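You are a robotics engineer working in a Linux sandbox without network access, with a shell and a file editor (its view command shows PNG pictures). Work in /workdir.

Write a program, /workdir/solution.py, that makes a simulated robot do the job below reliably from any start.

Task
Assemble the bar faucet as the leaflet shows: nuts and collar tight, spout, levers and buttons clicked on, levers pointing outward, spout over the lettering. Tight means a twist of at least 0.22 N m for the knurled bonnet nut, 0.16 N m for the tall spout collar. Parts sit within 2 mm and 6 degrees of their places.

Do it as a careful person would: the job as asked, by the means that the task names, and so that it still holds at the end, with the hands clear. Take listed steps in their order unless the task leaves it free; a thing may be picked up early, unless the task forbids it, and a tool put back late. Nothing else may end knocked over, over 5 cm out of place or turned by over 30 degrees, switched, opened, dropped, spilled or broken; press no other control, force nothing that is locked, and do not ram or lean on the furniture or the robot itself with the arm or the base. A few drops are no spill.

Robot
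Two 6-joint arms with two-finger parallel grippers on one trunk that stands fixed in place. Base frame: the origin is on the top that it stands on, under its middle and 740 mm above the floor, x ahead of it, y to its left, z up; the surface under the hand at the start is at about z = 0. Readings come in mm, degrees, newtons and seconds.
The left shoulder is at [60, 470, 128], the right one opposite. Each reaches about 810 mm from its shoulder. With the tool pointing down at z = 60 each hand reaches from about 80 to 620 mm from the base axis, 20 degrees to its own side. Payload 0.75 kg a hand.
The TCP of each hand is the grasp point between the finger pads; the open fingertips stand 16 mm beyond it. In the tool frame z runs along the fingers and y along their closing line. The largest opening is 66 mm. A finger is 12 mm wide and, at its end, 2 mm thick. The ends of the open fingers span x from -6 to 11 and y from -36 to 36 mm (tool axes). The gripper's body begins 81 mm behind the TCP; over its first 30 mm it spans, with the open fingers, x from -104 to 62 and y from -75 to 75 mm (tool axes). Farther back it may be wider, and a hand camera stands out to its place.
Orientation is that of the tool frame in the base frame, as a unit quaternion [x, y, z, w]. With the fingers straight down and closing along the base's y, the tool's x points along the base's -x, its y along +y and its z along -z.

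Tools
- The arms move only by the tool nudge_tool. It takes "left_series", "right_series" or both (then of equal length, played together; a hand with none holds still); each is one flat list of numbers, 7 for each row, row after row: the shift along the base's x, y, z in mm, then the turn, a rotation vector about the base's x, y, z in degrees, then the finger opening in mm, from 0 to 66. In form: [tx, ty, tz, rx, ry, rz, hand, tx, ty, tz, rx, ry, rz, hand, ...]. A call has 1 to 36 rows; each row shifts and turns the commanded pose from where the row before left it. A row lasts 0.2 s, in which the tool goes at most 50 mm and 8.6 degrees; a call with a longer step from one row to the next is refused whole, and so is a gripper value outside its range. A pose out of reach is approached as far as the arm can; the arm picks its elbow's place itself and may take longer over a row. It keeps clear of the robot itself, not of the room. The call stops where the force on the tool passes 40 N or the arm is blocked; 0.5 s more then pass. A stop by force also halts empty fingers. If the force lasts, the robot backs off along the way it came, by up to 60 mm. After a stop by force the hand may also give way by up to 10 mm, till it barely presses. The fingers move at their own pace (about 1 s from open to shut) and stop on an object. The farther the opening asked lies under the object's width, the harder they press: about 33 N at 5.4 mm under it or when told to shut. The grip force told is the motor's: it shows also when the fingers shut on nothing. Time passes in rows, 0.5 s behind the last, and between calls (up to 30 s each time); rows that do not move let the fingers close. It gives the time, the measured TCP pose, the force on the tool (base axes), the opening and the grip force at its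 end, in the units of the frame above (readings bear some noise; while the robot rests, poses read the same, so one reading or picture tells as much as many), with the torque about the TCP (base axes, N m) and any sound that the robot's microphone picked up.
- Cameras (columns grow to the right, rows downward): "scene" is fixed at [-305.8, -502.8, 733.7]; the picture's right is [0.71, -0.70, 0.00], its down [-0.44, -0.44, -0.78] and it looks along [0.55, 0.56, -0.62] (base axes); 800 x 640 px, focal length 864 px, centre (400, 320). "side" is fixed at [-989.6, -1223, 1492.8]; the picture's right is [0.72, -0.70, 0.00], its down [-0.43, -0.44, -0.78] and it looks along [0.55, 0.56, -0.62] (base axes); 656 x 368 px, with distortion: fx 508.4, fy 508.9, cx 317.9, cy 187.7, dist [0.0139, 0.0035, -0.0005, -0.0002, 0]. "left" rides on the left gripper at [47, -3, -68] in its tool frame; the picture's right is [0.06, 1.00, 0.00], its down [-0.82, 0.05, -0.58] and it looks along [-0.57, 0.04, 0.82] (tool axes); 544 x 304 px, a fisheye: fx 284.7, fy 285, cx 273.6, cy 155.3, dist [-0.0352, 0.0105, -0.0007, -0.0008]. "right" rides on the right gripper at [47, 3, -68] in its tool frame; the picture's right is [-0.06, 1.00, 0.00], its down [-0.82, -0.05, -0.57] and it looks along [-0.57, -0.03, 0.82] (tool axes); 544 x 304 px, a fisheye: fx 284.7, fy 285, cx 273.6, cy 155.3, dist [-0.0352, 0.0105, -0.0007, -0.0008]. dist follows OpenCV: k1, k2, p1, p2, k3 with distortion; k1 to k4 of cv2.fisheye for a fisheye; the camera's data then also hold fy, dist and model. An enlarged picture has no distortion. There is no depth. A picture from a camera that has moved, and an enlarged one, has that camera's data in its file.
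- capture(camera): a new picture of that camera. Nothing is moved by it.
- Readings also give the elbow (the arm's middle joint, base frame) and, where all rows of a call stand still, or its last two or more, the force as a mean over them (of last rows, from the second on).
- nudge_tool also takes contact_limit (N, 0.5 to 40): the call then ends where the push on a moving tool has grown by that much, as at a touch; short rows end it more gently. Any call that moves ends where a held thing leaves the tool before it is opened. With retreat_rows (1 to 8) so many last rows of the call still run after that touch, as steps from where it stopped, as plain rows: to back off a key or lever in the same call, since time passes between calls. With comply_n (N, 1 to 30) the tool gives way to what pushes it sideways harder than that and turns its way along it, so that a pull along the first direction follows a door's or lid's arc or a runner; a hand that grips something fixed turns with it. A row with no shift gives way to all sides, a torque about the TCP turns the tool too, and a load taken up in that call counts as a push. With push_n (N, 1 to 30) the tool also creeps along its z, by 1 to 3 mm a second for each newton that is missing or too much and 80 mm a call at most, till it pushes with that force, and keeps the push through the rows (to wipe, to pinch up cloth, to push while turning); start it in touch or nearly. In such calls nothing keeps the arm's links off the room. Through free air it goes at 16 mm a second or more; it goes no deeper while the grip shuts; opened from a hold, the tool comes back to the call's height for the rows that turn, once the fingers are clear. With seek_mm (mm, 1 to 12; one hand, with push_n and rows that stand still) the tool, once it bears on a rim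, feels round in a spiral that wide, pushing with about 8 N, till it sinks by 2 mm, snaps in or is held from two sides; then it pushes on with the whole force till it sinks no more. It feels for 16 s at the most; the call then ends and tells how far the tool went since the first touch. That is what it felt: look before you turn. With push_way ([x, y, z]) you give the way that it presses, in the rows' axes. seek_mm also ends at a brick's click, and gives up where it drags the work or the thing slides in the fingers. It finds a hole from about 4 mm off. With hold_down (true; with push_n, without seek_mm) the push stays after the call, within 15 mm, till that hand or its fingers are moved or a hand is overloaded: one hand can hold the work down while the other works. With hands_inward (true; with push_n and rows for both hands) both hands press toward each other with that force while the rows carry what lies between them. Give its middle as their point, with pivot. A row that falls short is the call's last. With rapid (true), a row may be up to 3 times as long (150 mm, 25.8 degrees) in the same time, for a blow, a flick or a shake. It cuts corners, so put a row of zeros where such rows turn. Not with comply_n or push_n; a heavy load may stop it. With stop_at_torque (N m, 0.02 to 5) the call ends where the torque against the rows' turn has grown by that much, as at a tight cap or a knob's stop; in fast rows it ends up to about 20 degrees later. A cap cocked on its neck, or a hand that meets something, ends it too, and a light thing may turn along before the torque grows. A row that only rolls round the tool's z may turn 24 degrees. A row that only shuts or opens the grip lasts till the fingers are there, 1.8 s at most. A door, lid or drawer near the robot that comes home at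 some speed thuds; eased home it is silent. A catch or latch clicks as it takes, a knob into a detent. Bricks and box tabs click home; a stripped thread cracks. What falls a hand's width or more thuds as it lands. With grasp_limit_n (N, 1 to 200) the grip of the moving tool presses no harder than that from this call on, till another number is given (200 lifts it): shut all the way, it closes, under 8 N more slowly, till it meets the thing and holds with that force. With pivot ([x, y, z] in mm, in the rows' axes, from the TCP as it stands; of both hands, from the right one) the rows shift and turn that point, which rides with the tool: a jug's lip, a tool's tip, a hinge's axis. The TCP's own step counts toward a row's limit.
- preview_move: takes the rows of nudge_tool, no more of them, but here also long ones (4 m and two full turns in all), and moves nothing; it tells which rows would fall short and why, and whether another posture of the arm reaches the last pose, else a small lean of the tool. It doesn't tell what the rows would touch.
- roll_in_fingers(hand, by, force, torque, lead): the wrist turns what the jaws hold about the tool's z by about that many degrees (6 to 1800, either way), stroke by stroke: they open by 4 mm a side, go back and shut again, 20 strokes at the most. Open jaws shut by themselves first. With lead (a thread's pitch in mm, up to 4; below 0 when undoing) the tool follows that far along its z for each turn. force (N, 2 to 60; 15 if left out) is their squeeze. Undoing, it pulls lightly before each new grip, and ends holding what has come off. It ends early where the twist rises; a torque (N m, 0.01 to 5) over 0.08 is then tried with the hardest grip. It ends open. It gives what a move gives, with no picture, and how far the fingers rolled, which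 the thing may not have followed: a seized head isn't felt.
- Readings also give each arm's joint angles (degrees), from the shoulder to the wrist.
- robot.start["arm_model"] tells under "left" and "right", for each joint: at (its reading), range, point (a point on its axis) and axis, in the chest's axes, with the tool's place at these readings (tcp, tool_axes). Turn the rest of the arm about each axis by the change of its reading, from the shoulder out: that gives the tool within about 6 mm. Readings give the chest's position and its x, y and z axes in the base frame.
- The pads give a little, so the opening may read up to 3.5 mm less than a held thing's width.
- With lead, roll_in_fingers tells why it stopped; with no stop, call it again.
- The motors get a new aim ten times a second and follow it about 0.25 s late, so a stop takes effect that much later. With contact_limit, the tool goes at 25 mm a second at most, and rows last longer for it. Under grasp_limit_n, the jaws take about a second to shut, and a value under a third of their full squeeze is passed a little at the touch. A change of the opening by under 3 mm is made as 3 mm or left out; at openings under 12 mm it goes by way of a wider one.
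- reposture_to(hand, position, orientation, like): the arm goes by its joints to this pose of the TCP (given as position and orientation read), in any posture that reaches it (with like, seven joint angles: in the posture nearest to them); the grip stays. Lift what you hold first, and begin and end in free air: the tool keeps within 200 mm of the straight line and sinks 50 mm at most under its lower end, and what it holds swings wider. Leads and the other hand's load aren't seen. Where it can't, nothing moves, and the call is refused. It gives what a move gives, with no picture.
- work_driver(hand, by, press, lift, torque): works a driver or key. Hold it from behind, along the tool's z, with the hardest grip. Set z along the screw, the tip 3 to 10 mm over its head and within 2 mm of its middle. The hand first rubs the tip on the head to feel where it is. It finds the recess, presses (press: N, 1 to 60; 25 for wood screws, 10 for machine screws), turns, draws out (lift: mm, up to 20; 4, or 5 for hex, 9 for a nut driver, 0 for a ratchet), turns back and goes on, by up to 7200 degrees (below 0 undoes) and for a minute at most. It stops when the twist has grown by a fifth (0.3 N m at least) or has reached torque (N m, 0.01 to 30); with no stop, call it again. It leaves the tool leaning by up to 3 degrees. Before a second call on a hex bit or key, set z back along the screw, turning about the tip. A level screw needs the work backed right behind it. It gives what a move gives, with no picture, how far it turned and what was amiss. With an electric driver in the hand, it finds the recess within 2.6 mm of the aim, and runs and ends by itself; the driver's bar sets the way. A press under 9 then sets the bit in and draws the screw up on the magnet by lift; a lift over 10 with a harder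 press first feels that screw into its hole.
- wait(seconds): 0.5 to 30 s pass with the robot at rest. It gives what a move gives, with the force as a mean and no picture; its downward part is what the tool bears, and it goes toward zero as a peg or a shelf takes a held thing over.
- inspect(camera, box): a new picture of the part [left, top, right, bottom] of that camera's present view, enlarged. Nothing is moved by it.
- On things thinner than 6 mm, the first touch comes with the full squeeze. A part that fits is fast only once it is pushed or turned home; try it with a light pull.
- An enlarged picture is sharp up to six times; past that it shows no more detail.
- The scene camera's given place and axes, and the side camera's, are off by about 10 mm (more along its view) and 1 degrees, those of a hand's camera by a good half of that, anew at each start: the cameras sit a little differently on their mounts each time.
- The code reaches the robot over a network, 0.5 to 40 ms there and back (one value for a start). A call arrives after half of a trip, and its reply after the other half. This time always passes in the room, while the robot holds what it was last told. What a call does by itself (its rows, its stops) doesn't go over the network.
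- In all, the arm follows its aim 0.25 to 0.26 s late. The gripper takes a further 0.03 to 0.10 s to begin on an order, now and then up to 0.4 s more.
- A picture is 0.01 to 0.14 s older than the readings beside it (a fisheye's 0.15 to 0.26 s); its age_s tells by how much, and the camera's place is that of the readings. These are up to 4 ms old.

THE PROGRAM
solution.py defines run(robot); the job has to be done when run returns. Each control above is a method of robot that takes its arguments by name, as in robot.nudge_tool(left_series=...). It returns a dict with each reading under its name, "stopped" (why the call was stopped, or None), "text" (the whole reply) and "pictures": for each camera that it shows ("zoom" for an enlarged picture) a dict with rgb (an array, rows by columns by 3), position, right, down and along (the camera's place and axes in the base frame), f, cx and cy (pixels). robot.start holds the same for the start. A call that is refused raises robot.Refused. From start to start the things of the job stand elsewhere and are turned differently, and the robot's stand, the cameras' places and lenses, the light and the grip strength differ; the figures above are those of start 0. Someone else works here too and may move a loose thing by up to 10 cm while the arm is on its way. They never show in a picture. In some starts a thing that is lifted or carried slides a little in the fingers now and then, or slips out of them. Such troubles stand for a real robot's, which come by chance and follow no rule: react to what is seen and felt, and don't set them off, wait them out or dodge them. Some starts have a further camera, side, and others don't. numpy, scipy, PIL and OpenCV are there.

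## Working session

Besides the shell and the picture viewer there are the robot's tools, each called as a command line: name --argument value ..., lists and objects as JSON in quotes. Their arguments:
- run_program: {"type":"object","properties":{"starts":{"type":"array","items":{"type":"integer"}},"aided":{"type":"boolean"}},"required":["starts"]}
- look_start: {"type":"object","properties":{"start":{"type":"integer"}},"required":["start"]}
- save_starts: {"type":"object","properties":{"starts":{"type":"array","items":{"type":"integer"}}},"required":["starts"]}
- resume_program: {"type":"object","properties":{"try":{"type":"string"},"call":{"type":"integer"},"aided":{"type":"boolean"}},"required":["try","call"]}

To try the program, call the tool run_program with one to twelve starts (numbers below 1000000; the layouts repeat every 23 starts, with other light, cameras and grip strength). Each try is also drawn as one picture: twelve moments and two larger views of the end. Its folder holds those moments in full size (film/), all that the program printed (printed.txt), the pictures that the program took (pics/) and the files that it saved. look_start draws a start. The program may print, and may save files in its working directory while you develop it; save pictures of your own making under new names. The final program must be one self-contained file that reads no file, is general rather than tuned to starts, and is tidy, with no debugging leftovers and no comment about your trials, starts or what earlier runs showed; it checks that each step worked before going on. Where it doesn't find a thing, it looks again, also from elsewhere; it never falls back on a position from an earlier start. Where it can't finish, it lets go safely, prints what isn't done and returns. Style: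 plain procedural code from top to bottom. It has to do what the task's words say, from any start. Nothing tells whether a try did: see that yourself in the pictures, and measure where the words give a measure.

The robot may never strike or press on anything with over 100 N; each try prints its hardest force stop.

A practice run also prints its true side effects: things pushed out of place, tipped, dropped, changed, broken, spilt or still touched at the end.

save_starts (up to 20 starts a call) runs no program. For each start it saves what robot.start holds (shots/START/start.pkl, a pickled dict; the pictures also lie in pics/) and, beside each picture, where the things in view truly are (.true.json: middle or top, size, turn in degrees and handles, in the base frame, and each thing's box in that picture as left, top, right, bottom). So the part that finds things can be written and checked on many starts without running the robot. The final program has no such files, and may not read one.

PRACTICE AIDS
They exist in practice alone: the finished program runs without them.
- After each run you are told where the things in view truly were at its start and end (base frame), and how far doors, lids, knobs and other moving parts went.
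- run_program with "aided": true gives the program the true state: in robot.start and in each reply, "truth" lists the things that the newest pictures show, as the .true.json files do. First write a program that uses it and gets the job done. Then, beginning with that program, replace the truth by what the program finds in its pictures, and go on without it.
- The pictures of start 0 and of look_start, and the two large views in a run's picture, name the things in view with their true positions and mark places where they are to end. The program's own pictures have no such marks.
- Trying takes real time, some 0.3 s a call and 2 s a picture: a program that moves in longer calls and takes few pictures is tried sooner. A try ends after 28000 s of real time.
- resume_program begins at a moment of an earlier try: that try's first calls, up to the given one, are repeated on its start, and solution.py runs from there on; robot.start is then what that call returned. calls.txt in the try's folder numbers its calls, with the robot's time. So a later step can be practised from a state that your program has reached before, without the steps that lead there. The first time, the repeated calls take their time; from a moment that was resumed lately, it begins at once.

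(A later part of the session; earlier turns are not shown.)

View /workdir/runs/037_start25/film.png

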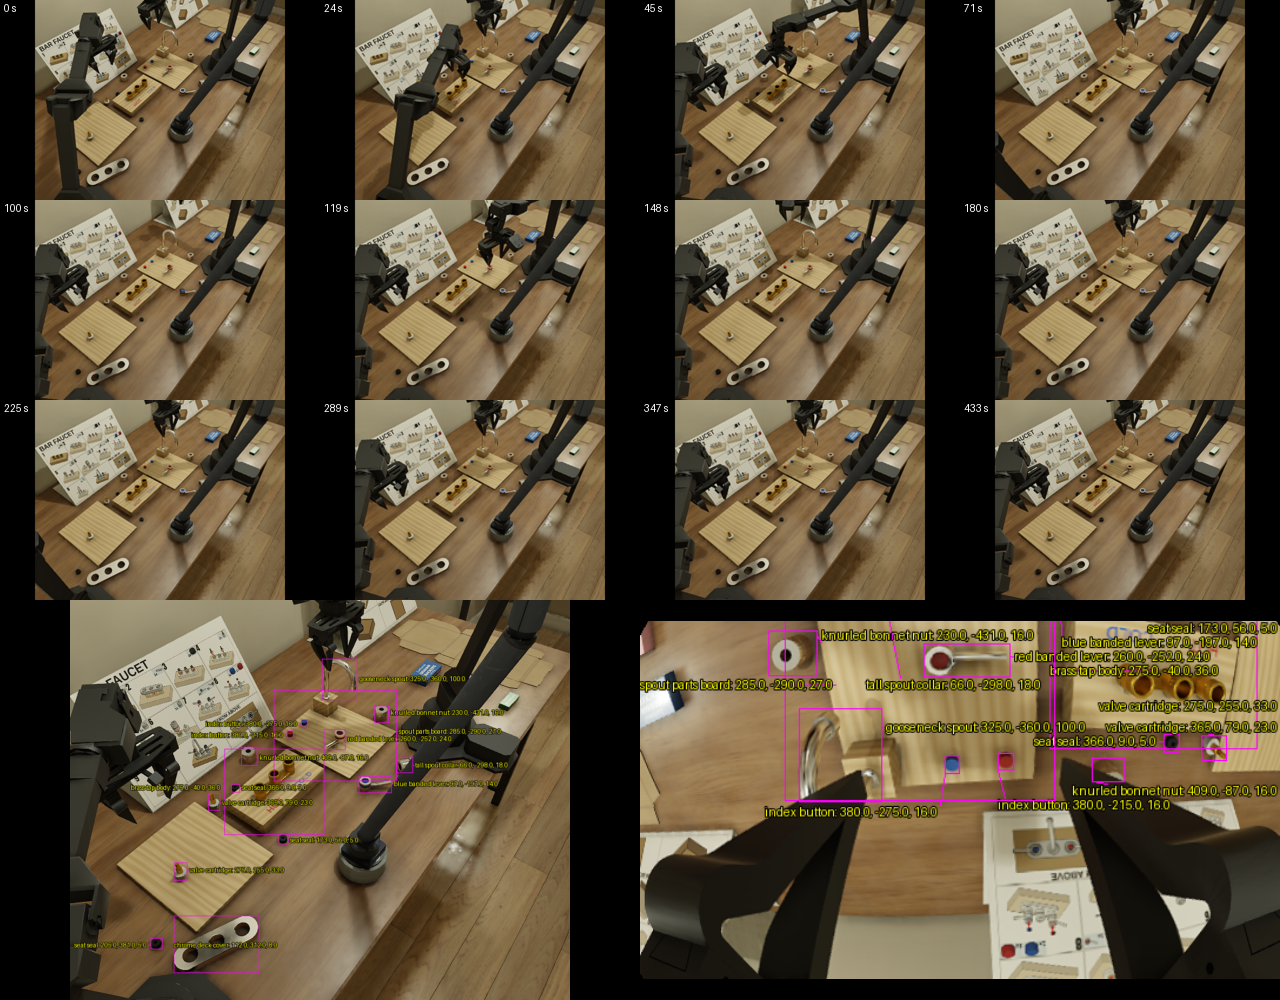

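```bash
cd /workdir && ls && wc -l src/*.py && cat src/00_head.py src/10_geometry.py src/20_arm.py
```

```text
dev
lg
m0.png
m1.png
m2.png
mk
pics
runs
shots
solution.py
src
start0
tr
   24 src/00_head.py
   59 src/10_geometry.py
  224 src/20_arm.py
  305 src/30_vision.py
   35 src/40_models.py
   98 src/45_parts.py
  136 src/50_calibrate.py
  134 src/60_plan.py
  301 src/65_survey.py
  263 src/70_handle.py
  357 src/80_mount.py
  121 src/90_run.py
 2057 total
"""Assemble the bar faucet with two arms and their hand cameras.

Lengths are in millimetres. A pose is a 4 x 4 matrix in the base frame unless its name says otherwise.
"""
from itertools import product
from types import SimpleNamespace as Record

import cv2
import numpy as np
from scipy.spatial import cKDTree
from scipy.spatial.transform import Rotation

cv2.setNumThreads(1)
RANDOM = np.random.default_rng(0)
DEGREE = np.pi / 180
UP = np.array([0.0, 0.0, 1.0])
DOWN = np.diag([-1.0, 1.0, -1.0])


def need(condition, complaint):
    """Give up the step in hand unless the condition holds."""
    if not condition:
        raise RuntimeError(complaint)


# ---------------------------------------------------------------- geometry

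def turn(vector):
    return cv2.Rodrigues(np.asarray(vector, float))[0]


def turn_vector(rotation):
    return Rotation.from_matrix(rotation).as_rotvec()


def about(axis, degrees):
    return turn(np.eye(3)["xyz".index(axis)] * degrees * DEGREE)


def nearest_rotation(matrix):
    left, _, right = np.linalg.svd(matrix)
    return left @ right


def unit(vector):
    return vector / np.maximum(np.linalg.norm(vector, axis=-1, keepdims=True), 1e-9)


def pose(place=(0, 0, 0), rotation=np.eye(3)):
    result = np.eye(4)
    result[:3, :3], result[:3, 3] = rotation, place
    return result


def inverse(frame):
    return pose(-frame[:3, :3].T @ frame[:3, 3], frame[:3, :3].T)


def apply(frame, points):
    return np.asarray(points, float) @ frame[:3, :3].T + frame[:3, 3]


def raised(frame, height):
    return pose(UP * height) @ frame


def twisted(frame, twist):
    """The frame after a shift and a turn about its origin (six numbers, base axes)."""
    return pose(frame[:3, 3] + twist[:3], turn(twist[3:]) @ frame[:3, :3])


def twist_between(first, second):
    return np.r_[second[:3, 3] - first[:3, 3], turn_vector(second[:3, :3] @ first[:3, :3].T)]


def angle_between(first, second):
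    return np.arccos(np.clip(unit(first) @ unit(second), -1, 1)) / DEGREE


def spread(across, height, tilt, yaw):
    """Covariance of a twist, from its deviations in millimetres and degrees."""
    return np.diag(np.r_[across, across, height, np.array([tilt, tilt, yaw]) * DEGREE] ** 2)


# ---------------------------------------------------------------- arms

JOINTS = [0, 1, 3, 4, 5, 6]
SHOULDER, ELBOW, WRIST = 1, 2, 4
FRICTION = np.radians([0.14, 1.1, 0.33, 0.0, 0.17, 0.15])
STIFFNESS = np.array([0.8, 4.3, 4.0, 0.2, 0.63, 0.2]) / DEGREE
SAG = np.radians([0, 1.15, 0.65, 0, 0, 0])
WIDE_OPEN = 66.0


def make_arm(job, side):
    start = job.robot.start
    model = start["arm_model"][side]
    chest = np.round(start["chest position"])
    arm = Record(job=job, side=side, outward=1 if side == "left" else -1, opening=WIDE_OPEN, held=None, offsets=np.zeros(6), shift=np.zeros(3),
                 lag=np.zeros(6), table=np.zeros(3),
                 zero=np.radians(model["at"])[JOINTS],
                 limits=np.radians(np.array(model["range"])[JOINTS] + [4, -4]),
                 pivots=np.array(model["point"])[JOINTS] + chest,
                 axes=unit(np.array(model["axis"])[JOINTS]),
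                 home=pose(model["tcp"] + chest, nearest_rotation(np.transpose(model["tool_axes"]))))
    arm.limits[[ELBOW, WRIST], 0] = np.radians([26, 12])
    read(arm, start)
    arm.given_mount = arm.mount = inverse(tool_pose(arm)) @ camera_pose(start["pictures"][side])
    arm.lens = make_view(arm, start["pictures"][side])
    return arm


def forward(arm, joints):
    """Tool pose, its Jacobian and the joints' pivots."""
    frame, axes, pivots = np.eye(4), [], []
    for axis, pivot, angle in zip(arm.axes, arm.pivots, joints - arm.zero):
        axes.append(frame[:3, :3] @ axis)
        pivots.append(apply(frame, pivot))
        rotation = turn(axis * angle)
        frame = frame @ pose(pivot - rotation @ pivot, rotation)
    tool, axes, pivots = frame @ arm.home, np.array(axes), np.array(pivots)
    return tool, np.hstack([np.cross(axes, tool[:3, 3] - pivots), axes]).T, pivots


def solve(arm, goal, joints):
    """Joint angles near the given ones that reach the goal, or None."""
    for _ in range(25):
        tool, jacobian, _ = forward(arm, joints)
        step = np.linalg.lstsq(jacobian, twist_between(tool, goal), rcond=None)[0]
        size = abs(step).max()
        joints = joints + step * min(1, 0.4 / (size + 1e-9))
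        if size < 1e-3:
            return joints
    return None


def joints_for(arm, goal):
    """True joint angles, elbow up and within their limits, that reach the goal, or None."""
    outward = goal[:3, 3] - arm.pivots[0]
    joints = np.radians([0, 10, 90, 0, 80, 0.0])
    joints[0] = np.arctan2(outward[1], outward[0]) * arm.axes[0, 2]
    tool, jacobian, _ = forward(arm, joints)
    joints[5] = twist_between(tool, goal)[3:] @ jacobian[3:, 5]
    joints = solve(arm, goal, joints)
    if joints is None:
        return None
    joints = (joints + np.pi) % (2 * np.pi) - np.pi
    low, high = arm.limits.T + arm.offsets
    return joints if (joints > low).all() and (joints < high).all() else None


def tool_pose(arm):
    return forward(arm, arm.joints + arm.offsets)[0]


def heading(arm):
    """The tool's yaw in degrees, as tool_rotation takes it."""
    return np.degrees(np.arctan2(*-tool_pose(arm)[1::-1, 0]))


def nearest_arm(job, place):
    return min(job.arms, key=lambda arm: np.linalg.norm((place - arm.pivots[0])[:2]))


def other_arm(arm):
    return next(other for other in arm.job.arms if other is not arm)


def read(arm, reply):
    """Take the arm's joint angles, its grip and the torques on its joints from a reply."""
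    joints = np.radians(reply[arm.side + "_joint angles"])[JOINTS]
    tool, jacobian, pivots = forward(arm, joints)
    rows = np.vstack([np.eye(6) / DEGREE, jacobian[:3]])
    miss = np.r_[np.zeros(6), reply[arm.side + "_position"] + arm.shift - tool[:3, 3]]
    arm.joints = joints + np.linalg.lstsq(rows, miss, rcond=None)[0]
    arm.width = reply[arm.side + "_width"]
    arm.squeeze = reply[arm.side + "_grasp_force"]
    moments = np.cross(pivots[WRIST] - pivots, reply[arm.side + "_ft_force"]) / 1000 + reply[arm.side + "_wrist_torque"]
    arm.torques = (jacobian[3:].T * moments).sum(1)


def call(job, control, **arguments):
    reply = getattr(job.robot, control)(**arguments)
    for arm in job.arms:
        read(arm, reply)
    job.snaps += "snap" in reply["text"] or "click" in reply["text"]
    return reply


def send(arm, rows, **options):
    """Play rows of shift and turn with the arm's present opening."""
    for first in range(0, len(rows), 36):
        series = [float(value) for row in rows[first:first + 36] for value in (*row, arm.opening)]
        reply = call(arm.job, "nudge_tool", **{arm.side + "_series": series}, **options)
        if reply["stopped"]:
            break
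    if arm.held and arm.width < KINDS[arm.held.kind].width - 6:
        lost, arm.held = arm.held, None
        arm.job.lost_at = arm.job.dropped_at = apply(tool_pose(arm), lost.in_hand[:3, 3])
        need(False, f"the {lost.kind} slipped out of the fingers")
    return reply


def rows_between(arm, commands):
    """Rows that take the arm's command through a series of joint angles."""
    tools, rows = [forward(arm, joints)[0] for joints in commands], []
    for first, second in zip(tools, tools[1:]):
        step = twist_between(first, second) / np.repeat([1, DEGREE], 3)
        count = int(max(np.linalg.norm(step[:3]) / 48, np.linalg.norm(step[3:]) / 8.4)) + 1
        rows += [step / count] * count
    return rows


def command(arm):
    """The joint angles that the motors aim at, reckoned from how the joints last moved and what they bear."""
    for joint, torques, slack in ((SHOULDER, (-23.5, -2, 3.8, 25), 0.6), (ELBOW, (-22, -1.8, 1.8, 22), 0.45)):
        felt = np.interp(arm.torques[joint], torques, FRICTION[joint] * np.array([1, 1, -1, -1]) + np.radians([5, 0, 0, -5]))
        if abs(felt - arm.lag[joint]) > slack * DEGREE:
            arm.lag[joint] = felt
    return arm.joints + arm.lag - SAG


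def follow(arm, path, rest=3):
    """Run through a path of true joint angles, adding what each joint's friction swallows where it turns back."""
    last, commands = arm.joints + arm.offsets, [command(arm)]
    for joints in path:
        arm.lag = np.where(abs(joints - last) > 0.02 * DEGREE, np.sign(joints - last) * FRICTION, arm.lag)
        last = joints
        commands.append(joints - arm.offsets + arm.lag - SAG)
    return send(arm, rows_between(arm, commands) + [np.zeros(6)] * rest)


def bear_down(arm, force):
    """Set the motors' aims so that the fingertips press straight down with this force; none takes the load off."""
    tool, jacobian, _ = forward(arm, arm.joints + arm.offsets)
    torques = -force / 1000 * (jacobian[2] + np.cross(jacobian[3:].T, 12 * tool[:3, 2])[:, 2])
    start, arm.lag = command(arm), torques / STIFFNESS + np.clip(torques / 0.5, -1, 1) * FRICTION
    return send(arm, rows_between(arm, np.linspace(start, arm.joints + arm.lag - SAG, 5)) + [np.zeros(6)] * 2)


def roll(arm, degrees, step, **options):
    """Turn the tool about its own z, clockwise as seen from behind it."""
    count = int(abs(degrees) / step) + 1
    row = np.r_[0, 0, 0, forward(arm, command(arm))[0][:3, 2] * degrees / count]
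    return send(arm, [row] * count + [np.zeros(6)] * 2, **options)


def straight_path(arm, start, end, speed=36.0):
    """Joint angles that take the tool along a straight line, at up to so many millimetres a row."""
    here, there = (forward(arm, joints)[0][:3, 3] for joints in (start, end))
    count = int(1.4 * max(np.linalg.norm(there - here) / speed, abs(end - start).max() / (8 * DEGREE))) + 1
    path = []
    for share in (1 - np.cos(np.arange(1, count + 1) * np.pi / count)) / 2:
        blend = start + share * (end - start)
        joints = solve(arm, pose(here + share * (there - here), forward(arm, blend)[0][:3, :3]), blend)
        path.append(np.clip(blend if joints is None else joints, *(arm.limits.T + arm.offsets)))
    return path


def move(arm, goal, speed=36.0):
    end = joints_for(arm, goal)
    need(end is not None, f"the {arm.side} arm cannot reach there")
    return follow(arm, straight_path(arm, arm.joints + arm.offsets, end, speed))


def miss(arm, goal, tip):
    """How far a point of the tool is from where it is to be."""
    return apply(goal, tip) - apply(tool_pose(arm), tip)


def inch(arm, goal, tip):
    """One short, exact step for a point of the tool; the sticky shoulder is spared where a slight lean will do."""
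    joints = arm.joints + arm.offsets
    tool, jacobian, _ = forward(arm, joints)
    jacobian[:3] += np.cross(jacobian[3:].T, tool[:3, :3] @ tip).T
    error = twist_between(tool @ pose(tip), goal @ pose(tip))
    step = np.linalg.solve(jacobian, error)
    sliding = step[SHOULDER] > 0 and arm.lag[SHOULDER] > 0.7 * DEGREE
    if not sliding and abs(step[SHOULDER]) < 1.2 * DEGREE:
        jacobian[:, SHOULDER] = 0
        weights = np.diag([1, 1, 1, 10, 10, 10.0])
        step = np.linalg.lstsq(weights @ jacobian, weights @ error, rcond=None)[0]
    count = int(np.linalg.norm(error[:3]) / 5) + 1
    return follow(arm, [joints + step * (row + 1) / count for row in range(count)], rest=1)


def lower(arm, goal, tip, tolerance=1.0, back=UP):
    """Come down to the goal from the given side in ever shorter steps, correcting sideways at each."""
    for _ in range(10):
        error = miss(arm, goal, tip)
        gap = -error @ back
        if gap < 1.2 and np.linalg.norm(error + gap * back) < tolerance:
            return True
        left = 0.4 * gap - 1 if gap > 5 else min(gap, 0)
        if inch(arm, pose(back * left) @ goal, tip)["stopped"]:
            break
    return False


def set_fingers(arm, opening, **options):
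    arm.opening = min(opening, WIDE_OPEN)
    return send(arm, [np.zeros(6)] * 2, **options)


def camera_pose(picture):
    return pose(picture["position"], nearest_rotation(np.transpose([picture[key] for key in ("right", "down", "along")])))
```

```bash
cd /workdir && cat src/60_plan.py src/65_survey.py
```

```text
# ---------------------------------------------------------------- keeping clear of things

# A wall stands to the left, at job.wall; to the right lies other people's work.
NEAREST_WALL, SIDE_LIMIT = 575.0, 630.0
# Balls that hold the gripper's body and the wrist, in tool axes: x, y, z, radius.
HAND_BALLS = np.array([(-10, y, -92, 26) for y in np.linspace(-56, 56, 7)]
                      + [(51, 0, -76, 18), (30, 0, -95, 20), (-50, 0, -110, 26), (-78, 0, -112, 28), (-100, 0, -116, 28),
                         (0, 0, -130, 40), (0, 0, -165, 40), (0, 0, -200, 42)])


def hand_balls(opening, held=None):
    """Balls that hold the fingers, the hand and its load, in tool axes."""
    sections = np.vstack([np.linspace(first, second, count, endpoint=False)
                          for first, second, count in zip(FINGER, FINGER[1:], (7, 2, 3))])
    fingers = [(x, side * (opening / 2 + y), z, 0) for z, low, high, inner, outer in sections
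               for x in np.linspace(low, high, 3) for y in (inner, outer) for side in (-1, 1)]
    load = surface(MODELS[held.kind], held.in_hand)[::4] if held else np.zeros((0, 3))
    return np.vstack([fingers, HAND_BALLS, np.c_[load, np.zeros(len(load))]])


def arm_balls(arm, joints, hand):
    """The hand's balls and those of the forearm and the broad upper arm, in the base frame."""
    tool, jacobian, pivots = forward(arm, joints)
    hinge = jacobian[3:, SHOULDER]
    corner = pivots[SHOULDER] + 0.98 * turn(hinge * -11.3 * DEGREE) @ (pivots[ELBOW] - pivots[SHOULDER])
    links = np.vstack([np.linspace(pivots[ELBOW], pivots[WRIST], 8), corner + 25 * hinge, corner - 25 * hinge])
    return np.vstack([np.c_[apply(tool, hand[:, :3]), hand[:, 3]], np.c_[links, np.full(len(links), 26)]])


def floor_at(job, points, body=True):
    """Height of the table, or of the board or block on it, under each point."""
    height = np.zeros(len(points))
    for slab in job.slabs + [Record(pose=raised(job.body, BLOCK_TOP), half=BLOCK_HALF)] * body:
        inside = (abs(apply(inverse(slab.pose), points)[:, :2]) < slab.half).all(1)
        height = np.maximum(height, inside * slab.pose[2, 3])
    return height


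def obstacles(job, but=None, port=None):
    """Points on everything but one part, or but the stack on the port at this y."""
    points = job.fixtures + [apply(job.body, np.vstack(block_edges())[:, :3])]
    points += [surface(MODELS[part.kind], part.pose) for part in job.loose if part is not but]
    if port is None:
        points.append(surface(BARE_BODY, job.body))
    points += [surface(MODELS[spot.kind], job.body @ spot.seat) for spot in job.steps
               if spot.on and (port is None or spot.y != port and spot.kind != "cover")]
    return cKDTree(np.vstack(points))


def clearance(arm, tree, joints, hand):
    """The least room between the arm and the things, the wall or its own base, and its least height over the floor."""
    balls = arm_balls(arm, joints, hand)
    centres, radii = balls[:, :3], balls[:, 3]
    room = np.min([tree.query(centres, distance_upper_bound=100)[0], arm.job.wall - centres[:, 1], SIDE_LIMIT + centres[:, 1]], 0)
    x, y, z = (apply(forward(arm, joints - arm.offsets)[0], hand[:, :3]) - arm.pivots[0] * [1, 1, 0]).T
    from_base = (np.maximum(np.hypot(x, y) - 103 - 0.2 * z, z - 90) - hand[:, 3]).min()
    # The robot itself holds the hand off its base, so a tight fit there may be tried.
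    from_base = max(from_base, 4 + from_base / 3)
    return min((room - radii).min(), from_base, 50), (centres[:, 2] - radii - floor_at(arm.job, centres)).min()


def room_at(arm, tree, goal, hand):
    """The clearance of the arm at a tool pose; negative where it cannot go."""
    joints = joints_for(arm, goal)
    return (-100, -100) if joints is None else clearance(arm, tree, joints, hand)


def lifted(arm, joints, height, radius=0):
    """Joint angles that hold the tool at this height over where it is, or farther out at this radius, leaning if need be."""
    tool = forward(arm, joints)[0]
    span = (tool[:3, 3] - arm.pivots[0]) * [1, 1, 0]
    place = tool[:3, 3] + UP * max(height - tool[2, 3], 0) + unit(span) * max(radius - np.linalg.norm(span), 0)
    for lean in range(0, 60, 6):
        result = joints_for(arm, pose(place, turn(np.cross(unit(span), UP) * lean * DEGREE) @ tool[:3, :3]))
        if result is not None:
            return result
    return joints


def rise(arm, height):
    start = arm.joints + arm.offsets
    return follow(arm, straight_path(arm, start, lifted(arm, start, tool_pose(arm)[2, 3] + height), 15))


def travel(arm, goal):
    """Go to a tool pose, rising over whatever is in the way and reaching out where the elbow would meet the wall."""
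    start, end = arm.joints + arm.offsets, joints_for(arm, goal)
    need(end is not None, f"the {arm.side} arm cannot reach there")
    tree, hand = obstacles(arm.job), hand_balls(max(arm.width, arm.opening), arm.held)

    def room(joints):
        return min(clearance(arm, tree, joints, hand))

    enough, choices = min(20, room(start) - 2, room(end) - 2), []
    for height, radius in product((0, 130, 170, 210, 250, 290), (0, 330)):
        stops = [start, lifted(arm, start, height, radius), lifted(arm, end, height, radius), end]
        legs = [straight_path(arm, first, second) if abs(first - second).max() > 0.01 else []
                for first, second in zip(stops, stops[1:])]
        spare = min([room(joints) - enough for joints in legs[0] + legs[2]] + [room(joints) - 20 for joints in legs[1]] + [0])
        choices.append((spare, sum(legs, []) or [end]))
        if spare >= 0:
            break
    follow(arm, max(choices, key=lambda choice: choice[0])[1])
    need(np.linalg.norm(miss(arm, goal, np.zeros(3))) < 22, f"the {arm.side} arm was held up on its way")


def viewpoint(arm, place, distance, yaw=None):
    """A vantage with room around it, as upright and as near to the given yaw, or else the hand's present one, as can be."""
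    tree, hand = obstacles(arm.job), hand_balls(max(arm.width, arm.opening), arm.held)
    yaw, choices = heading(arm) if yaw is None else yaw, []
    ways = product((0, 40, 90, 150), (0, 10, 20, 30, 45, -15, -30), range(-180, 180, 30))
    for farther, lean, change in sorted(ways, key=lambda way: way[0] + 2.5 * abs(way[1]) + 0.45 * abs(way[2])):
        goal = vantage(arm, place, distance + farther, yaw + change, lean)
        sight = np.linspace(place + ring(9, 4, count=6)[:, :3], apply(goal, arm.mount[:3, 3]), 30)[2:].reshape(-1, 3)
        choices.append((min(room_at(arm, tree, goal, hand)), goal))
        if choices[-1][0] > 22 and (sight[:, 2] > floor_at(arm.job, sight)).all():
            return goal
    room, goal = max(choices, key=lambda choice: min(choice[0], 22))
    need(room > 8, f"the {arm.side} arm has no room to look there")
    return goal


def park(arm):
    if np.linalg.norm(tool_pose(arm)[:3, 3] - parking(arm)[:3, 3]) > 40:
        travel(arm, parking(arm))


def parking(arm):
    return pose((260, 260 * arm.outward, 260), DOWN)


def make_way_for(arm):
    park(other_arm(arm))

# ---------------------------------------------------------------- surveying the table

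BOARD_TOP = 10.0
BOARD_HALF = np.array([125.0, 110.0])
LEAFLET_HALF = np.array([20.0, 210.0])
LEAFLET_LEAN = 0.47
# The block that holds the spout: its place on the board, its half width and its top.
HOLDER = np.array([85.0, 70.0])
HOLDER_HALF = np.array([22.0, 22.0])
HOLDER_TOP = 54.0
HOLDER_TO_WALL = 942.0
BASE_PLATE_HALF = np.array([98.0, 41.0])
# Radius, first and last bearing of a sweep, and the hand's yaw against the bearing.
SWEEPS = [(360, 10, -80, -90), (400, -2, -90, 90), (320, 4, -86, -60)]
# The merit above which a reading of a part is not doubted.
SURE = 2.2
POST = make_model([ring(55, 60)], [post(55, 0, 120)])
ARM_BASE = make_model([ring(75, 90), ring(96, 12, count=100)], [post(75, 20, 90)])


def sweep_poses(arm, variant):
    """Tool poses along an arc around the arm's base from which its camera sees all that the arm can reach."""
    radius, first, last, yaw = SWEEPS[variant % len(SWEEPS)]
    return [pose((*(arm.pivots[0] + radius * about("z", bearing)[:, 0])[:2], 255), about("z", bearing + yaw * arm.outward) @ DOWN)
            for bearing in np.linspace(first, last, 8) * arm.outward]


def mosaic(views, height):
    """The pictures laid out on one level plane, as colours relative to the table's."""
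    total, weights = 0, 1e-3
    for view in views:
        image, seen = top_view(view, height)
        weight = (seen * np.exp(-((CELLS - view.pose[:2, 3]) ** 2).sum(2) / 170 ** 2))[..., None]
        total, weights = total + weight * (image - view.arm.table), weights + weight
    return total / weights


def rectangle(half, step=6.0):
    corners = np.c_[half * [[1, 1], [-1, 1], [-1, -1], [1, -1], [1, 1]], np.zeros(5)]
    return np.vstack([line(first, second, int(np.linalg.norm(second - first) / step)) for first, second in zip(corners, corners[1:])])


def table_colour(views):
    colours = []
    for view in views:
        image, seen = top_view(view, 0)
        colours.append(image[seen & (np.linalg.norm(CELLS - view.pose[:2, 3], axis=2) < 220)])
    colours = np.vstack(colours)
    return np.median(colours[colours[:, 1] < np.percentile(colours[:, 1], 60)], 0)


def map_furnishings(job, views):
    """Find the leaflet and the two boards; gives the boards."""
    image = mosaic(views, 0)
    foot = best_rectangle(np.clip(image[..., 2] - image[..., 0], 0, 0.3) * (image[..., 2] > 0.2), LEAFLET_HALF, 14, range(-30, 31))
    job.leaflet = foot @ pose((-LEAFLET_HALF[0], 0, 0))
    lightness = np.clip(mosaic(views, BOARD_TOP)[..., 1], 0, 0.35) * on_open_table(job, np.insert(CELLS, 2, 0, 2))
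    boards = []
    for side in (1, -1):
        guess = best_rectangle(lightness * (side * (CELLS[..., 1] - job.body[1, 3]) > 100), BOARD_HALF, 12, range(-90, 90, 2))
        guess = raised(guess, BOARD_TOP)
        found = refine(views, make_model([rectangle(BOARD_HALF)]), guess, guess, spread(2, 0.01, 0.01, 1))
        if found and found.score > 0.25:
            boards.append(Record(pose=found.pose, half=BOARD_HALF))
    face = [(LEAFLET_LEAN * z, y, z) for y in range(-214, 215, 8) for z in range(0, 275, 8)]
    feet = [pose(arm.pivots[0] * [1, 1, 0]) for arm in job.arms]
    job.fixtures = [apply(job.leaflet, face), surface(POST, pose())] + [surface(ARM_BASE, frame) for frame in feet]
    job.slabs = boards + [Record(pose=raised(frame, BOARD_TOP) @ pose(rotation=about("z", yaw)), half=BASE_PLATE_HALF)
                          for frame in feet for yaw in range(0, 180, 45)]
    return boards


def on_open_table(job, places):
    """Which places are clear of the leaflet, the post, the arms' bases and the table's ends."""
    depth, side = np.moveaxis(apply(inverse(job.leaflet), places)[..., :2], -1, 0)
    result = ((depth < -3) | (abs(side) > 215)) & (np.hypot(places[..., 0], places[..., 1]) > 65)
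    result &= abs(places[..., 1]) < 550
    for arm in job.arms:
        result &= np.linalg.norm(places[..., :2] - arm.pivots[0][:2], axis=-1) > 100
    return result


def find_spout(job, views, boards):
    """Look for the spout in its holder, which stands near a corner of one of the boards."""
    for yaw in (0, 40, -40, 80, -80, 120, -120, 180):
        fits = []
        for board, corner in product(boards, product((1, -1), repeat=2)):
            holder = board.pose @ pose((*HOLDER * corner, HOLDER_TOP - BOARD_TOP))
            guess = pose(holder[:3, 3], about("z", yaw))
            near = sorted(views, key=lambda view: len(edges_in_picture(view, MODELS["spout"], guess)[0]))[-3:]
            found = fit(near, MODELS["spout"], guess, spread(2.5, 1, 3, 12))
            if found and found.count > 100:
                fits.append((found.score, found.pose, holder))
        score, frame, holder = max(fits, key=lambda found: found[0], default=(0, None, None))
        if score > 0.25:
            job.slabs.append(Record(pose=holder, half=HOLDER_HALF))
            job.loose.append(make_part("spout", frame, merit=np.inf))
            job.wall = np.clip(holder[1, 3] + HOLDER_TO_WALL, NEAREST_WALL, SIDE_LIMIT)
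            return


def busy_places(job, view):
    """Places where a picture shows edges in all directions that nothing known accounts for, busiest first."""
    known = apply(inverse(view.pose), obstacles(job).data)
    known = known[known[:, 2] > 30]
    mask = cv2.dilate(view.mask, np.ones((5, 5)))
    for pixel, distance in zip(to_pixels(view, known), np.linalg.norm(known, axis=1)):
        cv2.circle(mask, (int(pixel[0]), int(pixel[1])), int(5 * view.focal[0] / distance), 255, -1)
    image, seen = top_view(Record(**{**vars(view), "mask": mask}), 18)
    seen = cv2.erode(np.uint8(seen & (np.linalg.norm(CELLS - view.pose[:2, 3], axis=2) < 0.8 * view.pose[2, 3])), np.ones((3, 3)))
    across, down = (cv2.Sobel(image, -1, order, 1 - order) * seen[..., None] for order in (1, 0))
    strength = np.sqrt((across ** 2 + down ** 2).sum(2))
    weight = np.clip(strength - 0.35, 0, 0.8) / (strength ** 2 + 1e-6)
    first, second, mixed = (cv2.GaussianBlur((one * other).sum(2) * weight, (0, 0), 4)
                            for one, other in ((across, across), (down, down), (across, down)))
    busy = (first + second) / 2 - np.hypot((first - second) / 2, mixed)
    peaks = (busy == cv2.dilate(busy, np.ones((15, 15)))) & (busy > 0.1)
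    places = np.insert(CELLS[peaks][np.argsort(-busy[peaks])], 2, 18, 1)
    return places[on_open_table(job, places)]


def tint_shares(view, points):
    """The shares of some points that a picture shows as black, brass, red and blue."""
    red, green, blue = (sample(view.image, project(view, points)) - view.arm.table).T
    redder, bluer = red - green, blue - green
    return {"black": np.mean((green < -0.3) & (bluer - redder > 0.2)), "brass": np.mean((bluer < -0.18) & (redder - bluer > 0.36)),
            "red": np.mean((redder > 0) & (redder + bluer > 0.2)), "blue": np.mean(bluer - redder > 0.85)}


def downhill(job, place, reach):
    """The way in which the floor steps down around a place; zero where it is level."""
    ways = ring(1, 0, count=24)[:, :3]
    heights = floor_at(job, place + ways * reach)
    return unit((heights.mean() - heights) @ ways)


def settled(job, kind_name, frame, eye):
    """The pose, moved along the line of sight until the part rests on the floor."""
    for _ in range(2):
        points = apply(frame, SKINS[kind_name])
        sight = frame[:3, 3] - eye
        frame = pose(sight / sight[2] * (floor_at(job, points) - points[:, 2]).max()) @ frame
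    return frame


def resting_ways(job, kind_name, place):
    """The rotations in which a part may have come to rest: on one of its faces, or leaning on a step."""
    spec = KINDS[kind_name]
    slope = np.cross(UP, downhill(job, place, spec.reach + 6))
    leans = [(0, roll) for roll in spec.rests] + [(lean, spec.rests[0]) for lean in spec.leans if slope.any()]
    return [turn(slope * lean * DEGREE) @ about("z", yaw) @ about("y", spec.droop * bool(roll % 180)) @ about("x", roll)
            for lean, roll in leans for yaw in (range(0, 360, spec.fineness) if roll % 180 or spec.yaws is not ANY_WAY else [0])]


def slide_into_place(view, kind_name, frame, reach):
    """Slide a part's outline over the picture; gives how well it matches at best, and the pose for that."""
    points, pixels, normals, slopes = edges_in_picture(view, MODELS[kind_name], frame)
    if len(points) < 25:
        return -np.inf, frame
    some = np.linspace(0, len(points) - 1, 50).astype(int)
    scale = project(view, frame[:3, 3] + np.eye(3)[:2]) - project(view, frame[:3, 3])
    shifts = np.mgrid[-reach:reach:1.3, -reach:reach:1.3].reshape(2, -1).T
    nearness = closeness(view, np.float32(pixels[some]) + np.float32(shifts @ scale)[:, None], normals[some], abs(scale).max())
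    return (nearness.max() - 0.3) * len(points) ** 0.5, pose((*shifts[nearness.argmax()], 0)) @ frame


def on_level_ground(job, part):
    return not downhill(job, middle_of(part), KINDS[part.kind].reach + 4).any()


def reading(view, kind_name, guess, covariance):
    """The part of this kind that a picture shows near a guess, if its edges and its colour bear that out."""
    spec, found = KINDS[kind_name], fit([view], MODELS[kind_name], guess, covariance)
    if found is None:
        return None
    shares = tint_shares(view, apply(found.pose, spec.paint))
    tint = max(spec.tints or ("brass", "red", "blue"), key=shares.get)
    if (shares[tint] > 0.4) != bool(spec.tints):
        return None
    toppled = abs(angle_between(found.pose[:3, 2], UP) - spec.rests[0]) > 60 and 180 in spec.rests
    merit = evidence(view, MODELS[kind_name], found.pose) - 0.5 * toppled
    return make_part(kind_name, found.pose, tint if len(spec.tints) > 1 else None, merit)


def readings_as(job, view, place, kind_name):
    """The likeliest ways in which a picture shows a part of one kind at a place."""
    spec, eye = KINDS[kind_name], view.pose[:3, 3]
    around = tint_shares(view, place + np.insert(np.mgrid[-24:25:2, -24:25:2].reshape(2, -1).T, 2, 0, 1))
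    if spec.tints and max(around[tint] for tint in spec.tints) < 0.012:
        return []
    guesses = [slide_into_place(view, kind_name, settled(job, kind_name, pose(place, rotation) @ pose(-np.array(anchor)), eye), 17)
               for rotation in resting_ways(job, kind_name, place) for anchor in spec.anchors]
    readings = []
    for merit, guess in sorted(guesses, key=lambda guess: -guess[0])[:3]:
        part = make_part(kind_name, settled(job, kind_name, guess, eye))
        if merit > 0.5:
            doubt = spread(1.5, 1, 1 if abs(guess[2, 2]) > 0.99 else 3, 5) if on_level_ground(job, part) else spread(2, 4, 7, 5)
            readings.append(reading(view, kind_name, part.pose, doubt))
    return readings


def identify(job, view, place, readings=()):
    """The part that a picture shows at a place, or None. The spout is looked for only when it is missing."""
    names = [name for name in KINDS if name != "spout" or not any(part.kind == name for part in job.loose)]
    readings = [*readings, *(found for name in names for found in readings_as(job, view, place, name))]
    best = max(filter(None, readings), key=lambda found: found.merit, default=None)
    return best if best and best.merit > 1.7 else None


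def forget(job, part):
    job.loose = [other for other in job.loose if other is not part]


def lose(job, part, complaint):
    """Strike off a part that is not where it was thought to be, so that it is looked for around there."""
    forget(job, part)
    job.lost_at = middle_of(part)
    need(False, complaint)


def note(job, part):
    """Add a part to the loose ones, unless a surer reading already fills its place."""
    skin = cKDTree(apply(part.pose, SKINS[part.kind]))
    rivals = [other for other in job.loose if np.percentile(skin.query(apply(other.pose, SKINS[other.kind]))[0], 25) < 4]
    if all(other.merit < part.merit for other in rivals):
        for other in rivals:
            forget(job, other)
        job.loose.append(part)


def scan(arm):
    """Look more closely at whatever in the camera's view is not yet known, and note the parts among it."""
    job, view, tried = arm.job, look(arm), []
    for _ in range(12):
        places = [place for place in busy_places(job, view) if all(np.linalg.norm(place - other) > 16 for other in tried)]
        if not places:
            break
        tried.append(places[0])
        part = identify(job, look(arm, places[0], 60), places[0])
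        if part:
            note(job, part)


def survey(job):
    """Go over the whole table twice: for the boards, the leaflet and the spout, and then for the other parts."""
    views = []
    for arm in job.arms:
        make_way_for(arm)
        arm.opening = WIDE_OPEN
        for goal in sweep_poses(arm, job.surveys):
            travel(arm, goal)
            views.append(look(arm))
        arm.table = table_colour([view for view in views if view.arm is arm])
    job.loose = []
    find_spout(job, views, map_furnishings(job, views))
    for arm in job.arms[::-1]:
        make_way_for(arm)
        for goal in sweep_poses(arm, job.surveys)[::-1]:
            travel(arm, goal)
            scan(arm)
    job.surveys += 1


def alike(things, like):
    return [thing for thing in things if (thing.kind, thing.colour) == (like.kind, like.colour)]


def candidates(job, spot):
    """The loose parts that would do for a spot, the surest and nearest first."""
    side = apply(job.body, (0, 4 * spot.y, 0))
    return sorted(alike(job.loose, spot), key=lambda part: (part.merit < SURE, np.linalg.norm(middle_of(part) - side)))


def wanted(job, like):
    """How many parts of this kind and colour are still to be mounted."""
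    return sum(not spot.on for spot in alike(job.steps, like))


def weed(job):
    """Drop the doubtful readings of parts that the kit does not hold that many of."""
    for part in sorted(job.loose, key=lambda part: part.merit):
        if part.merit < SURE + 0.3 and len(alike(job.loose, part)) > wanted(job, part):
            forget(job, part)


def find(job, spot):
    """The parts for a spot; a missing one is looked for around where it was lost, then all over the table."""
    for yaw in (0, 120, -120, 60, -60):
        if job.lost_at is not None and sum(part.merit > SURE for part in candidates(job, spot)) < wanted(job, spot):
            arm = nearest_arm(job, job.lost_at)
            make_way_for(arm)
            arm.opening = WIDE_OPEN
            travel(arm, viewpoint(arm, job.lost_at * [1, 1, 0] + 36 * UP, 255, yaw))
            scan(arm)
    job.lost_at = None
    if not candidates(job, spot):
        survey(job)
    weed(job)
    need(candidates(job, spot), f"no {spot.kind} is to be seen")
    return candidates(job, spot)
```

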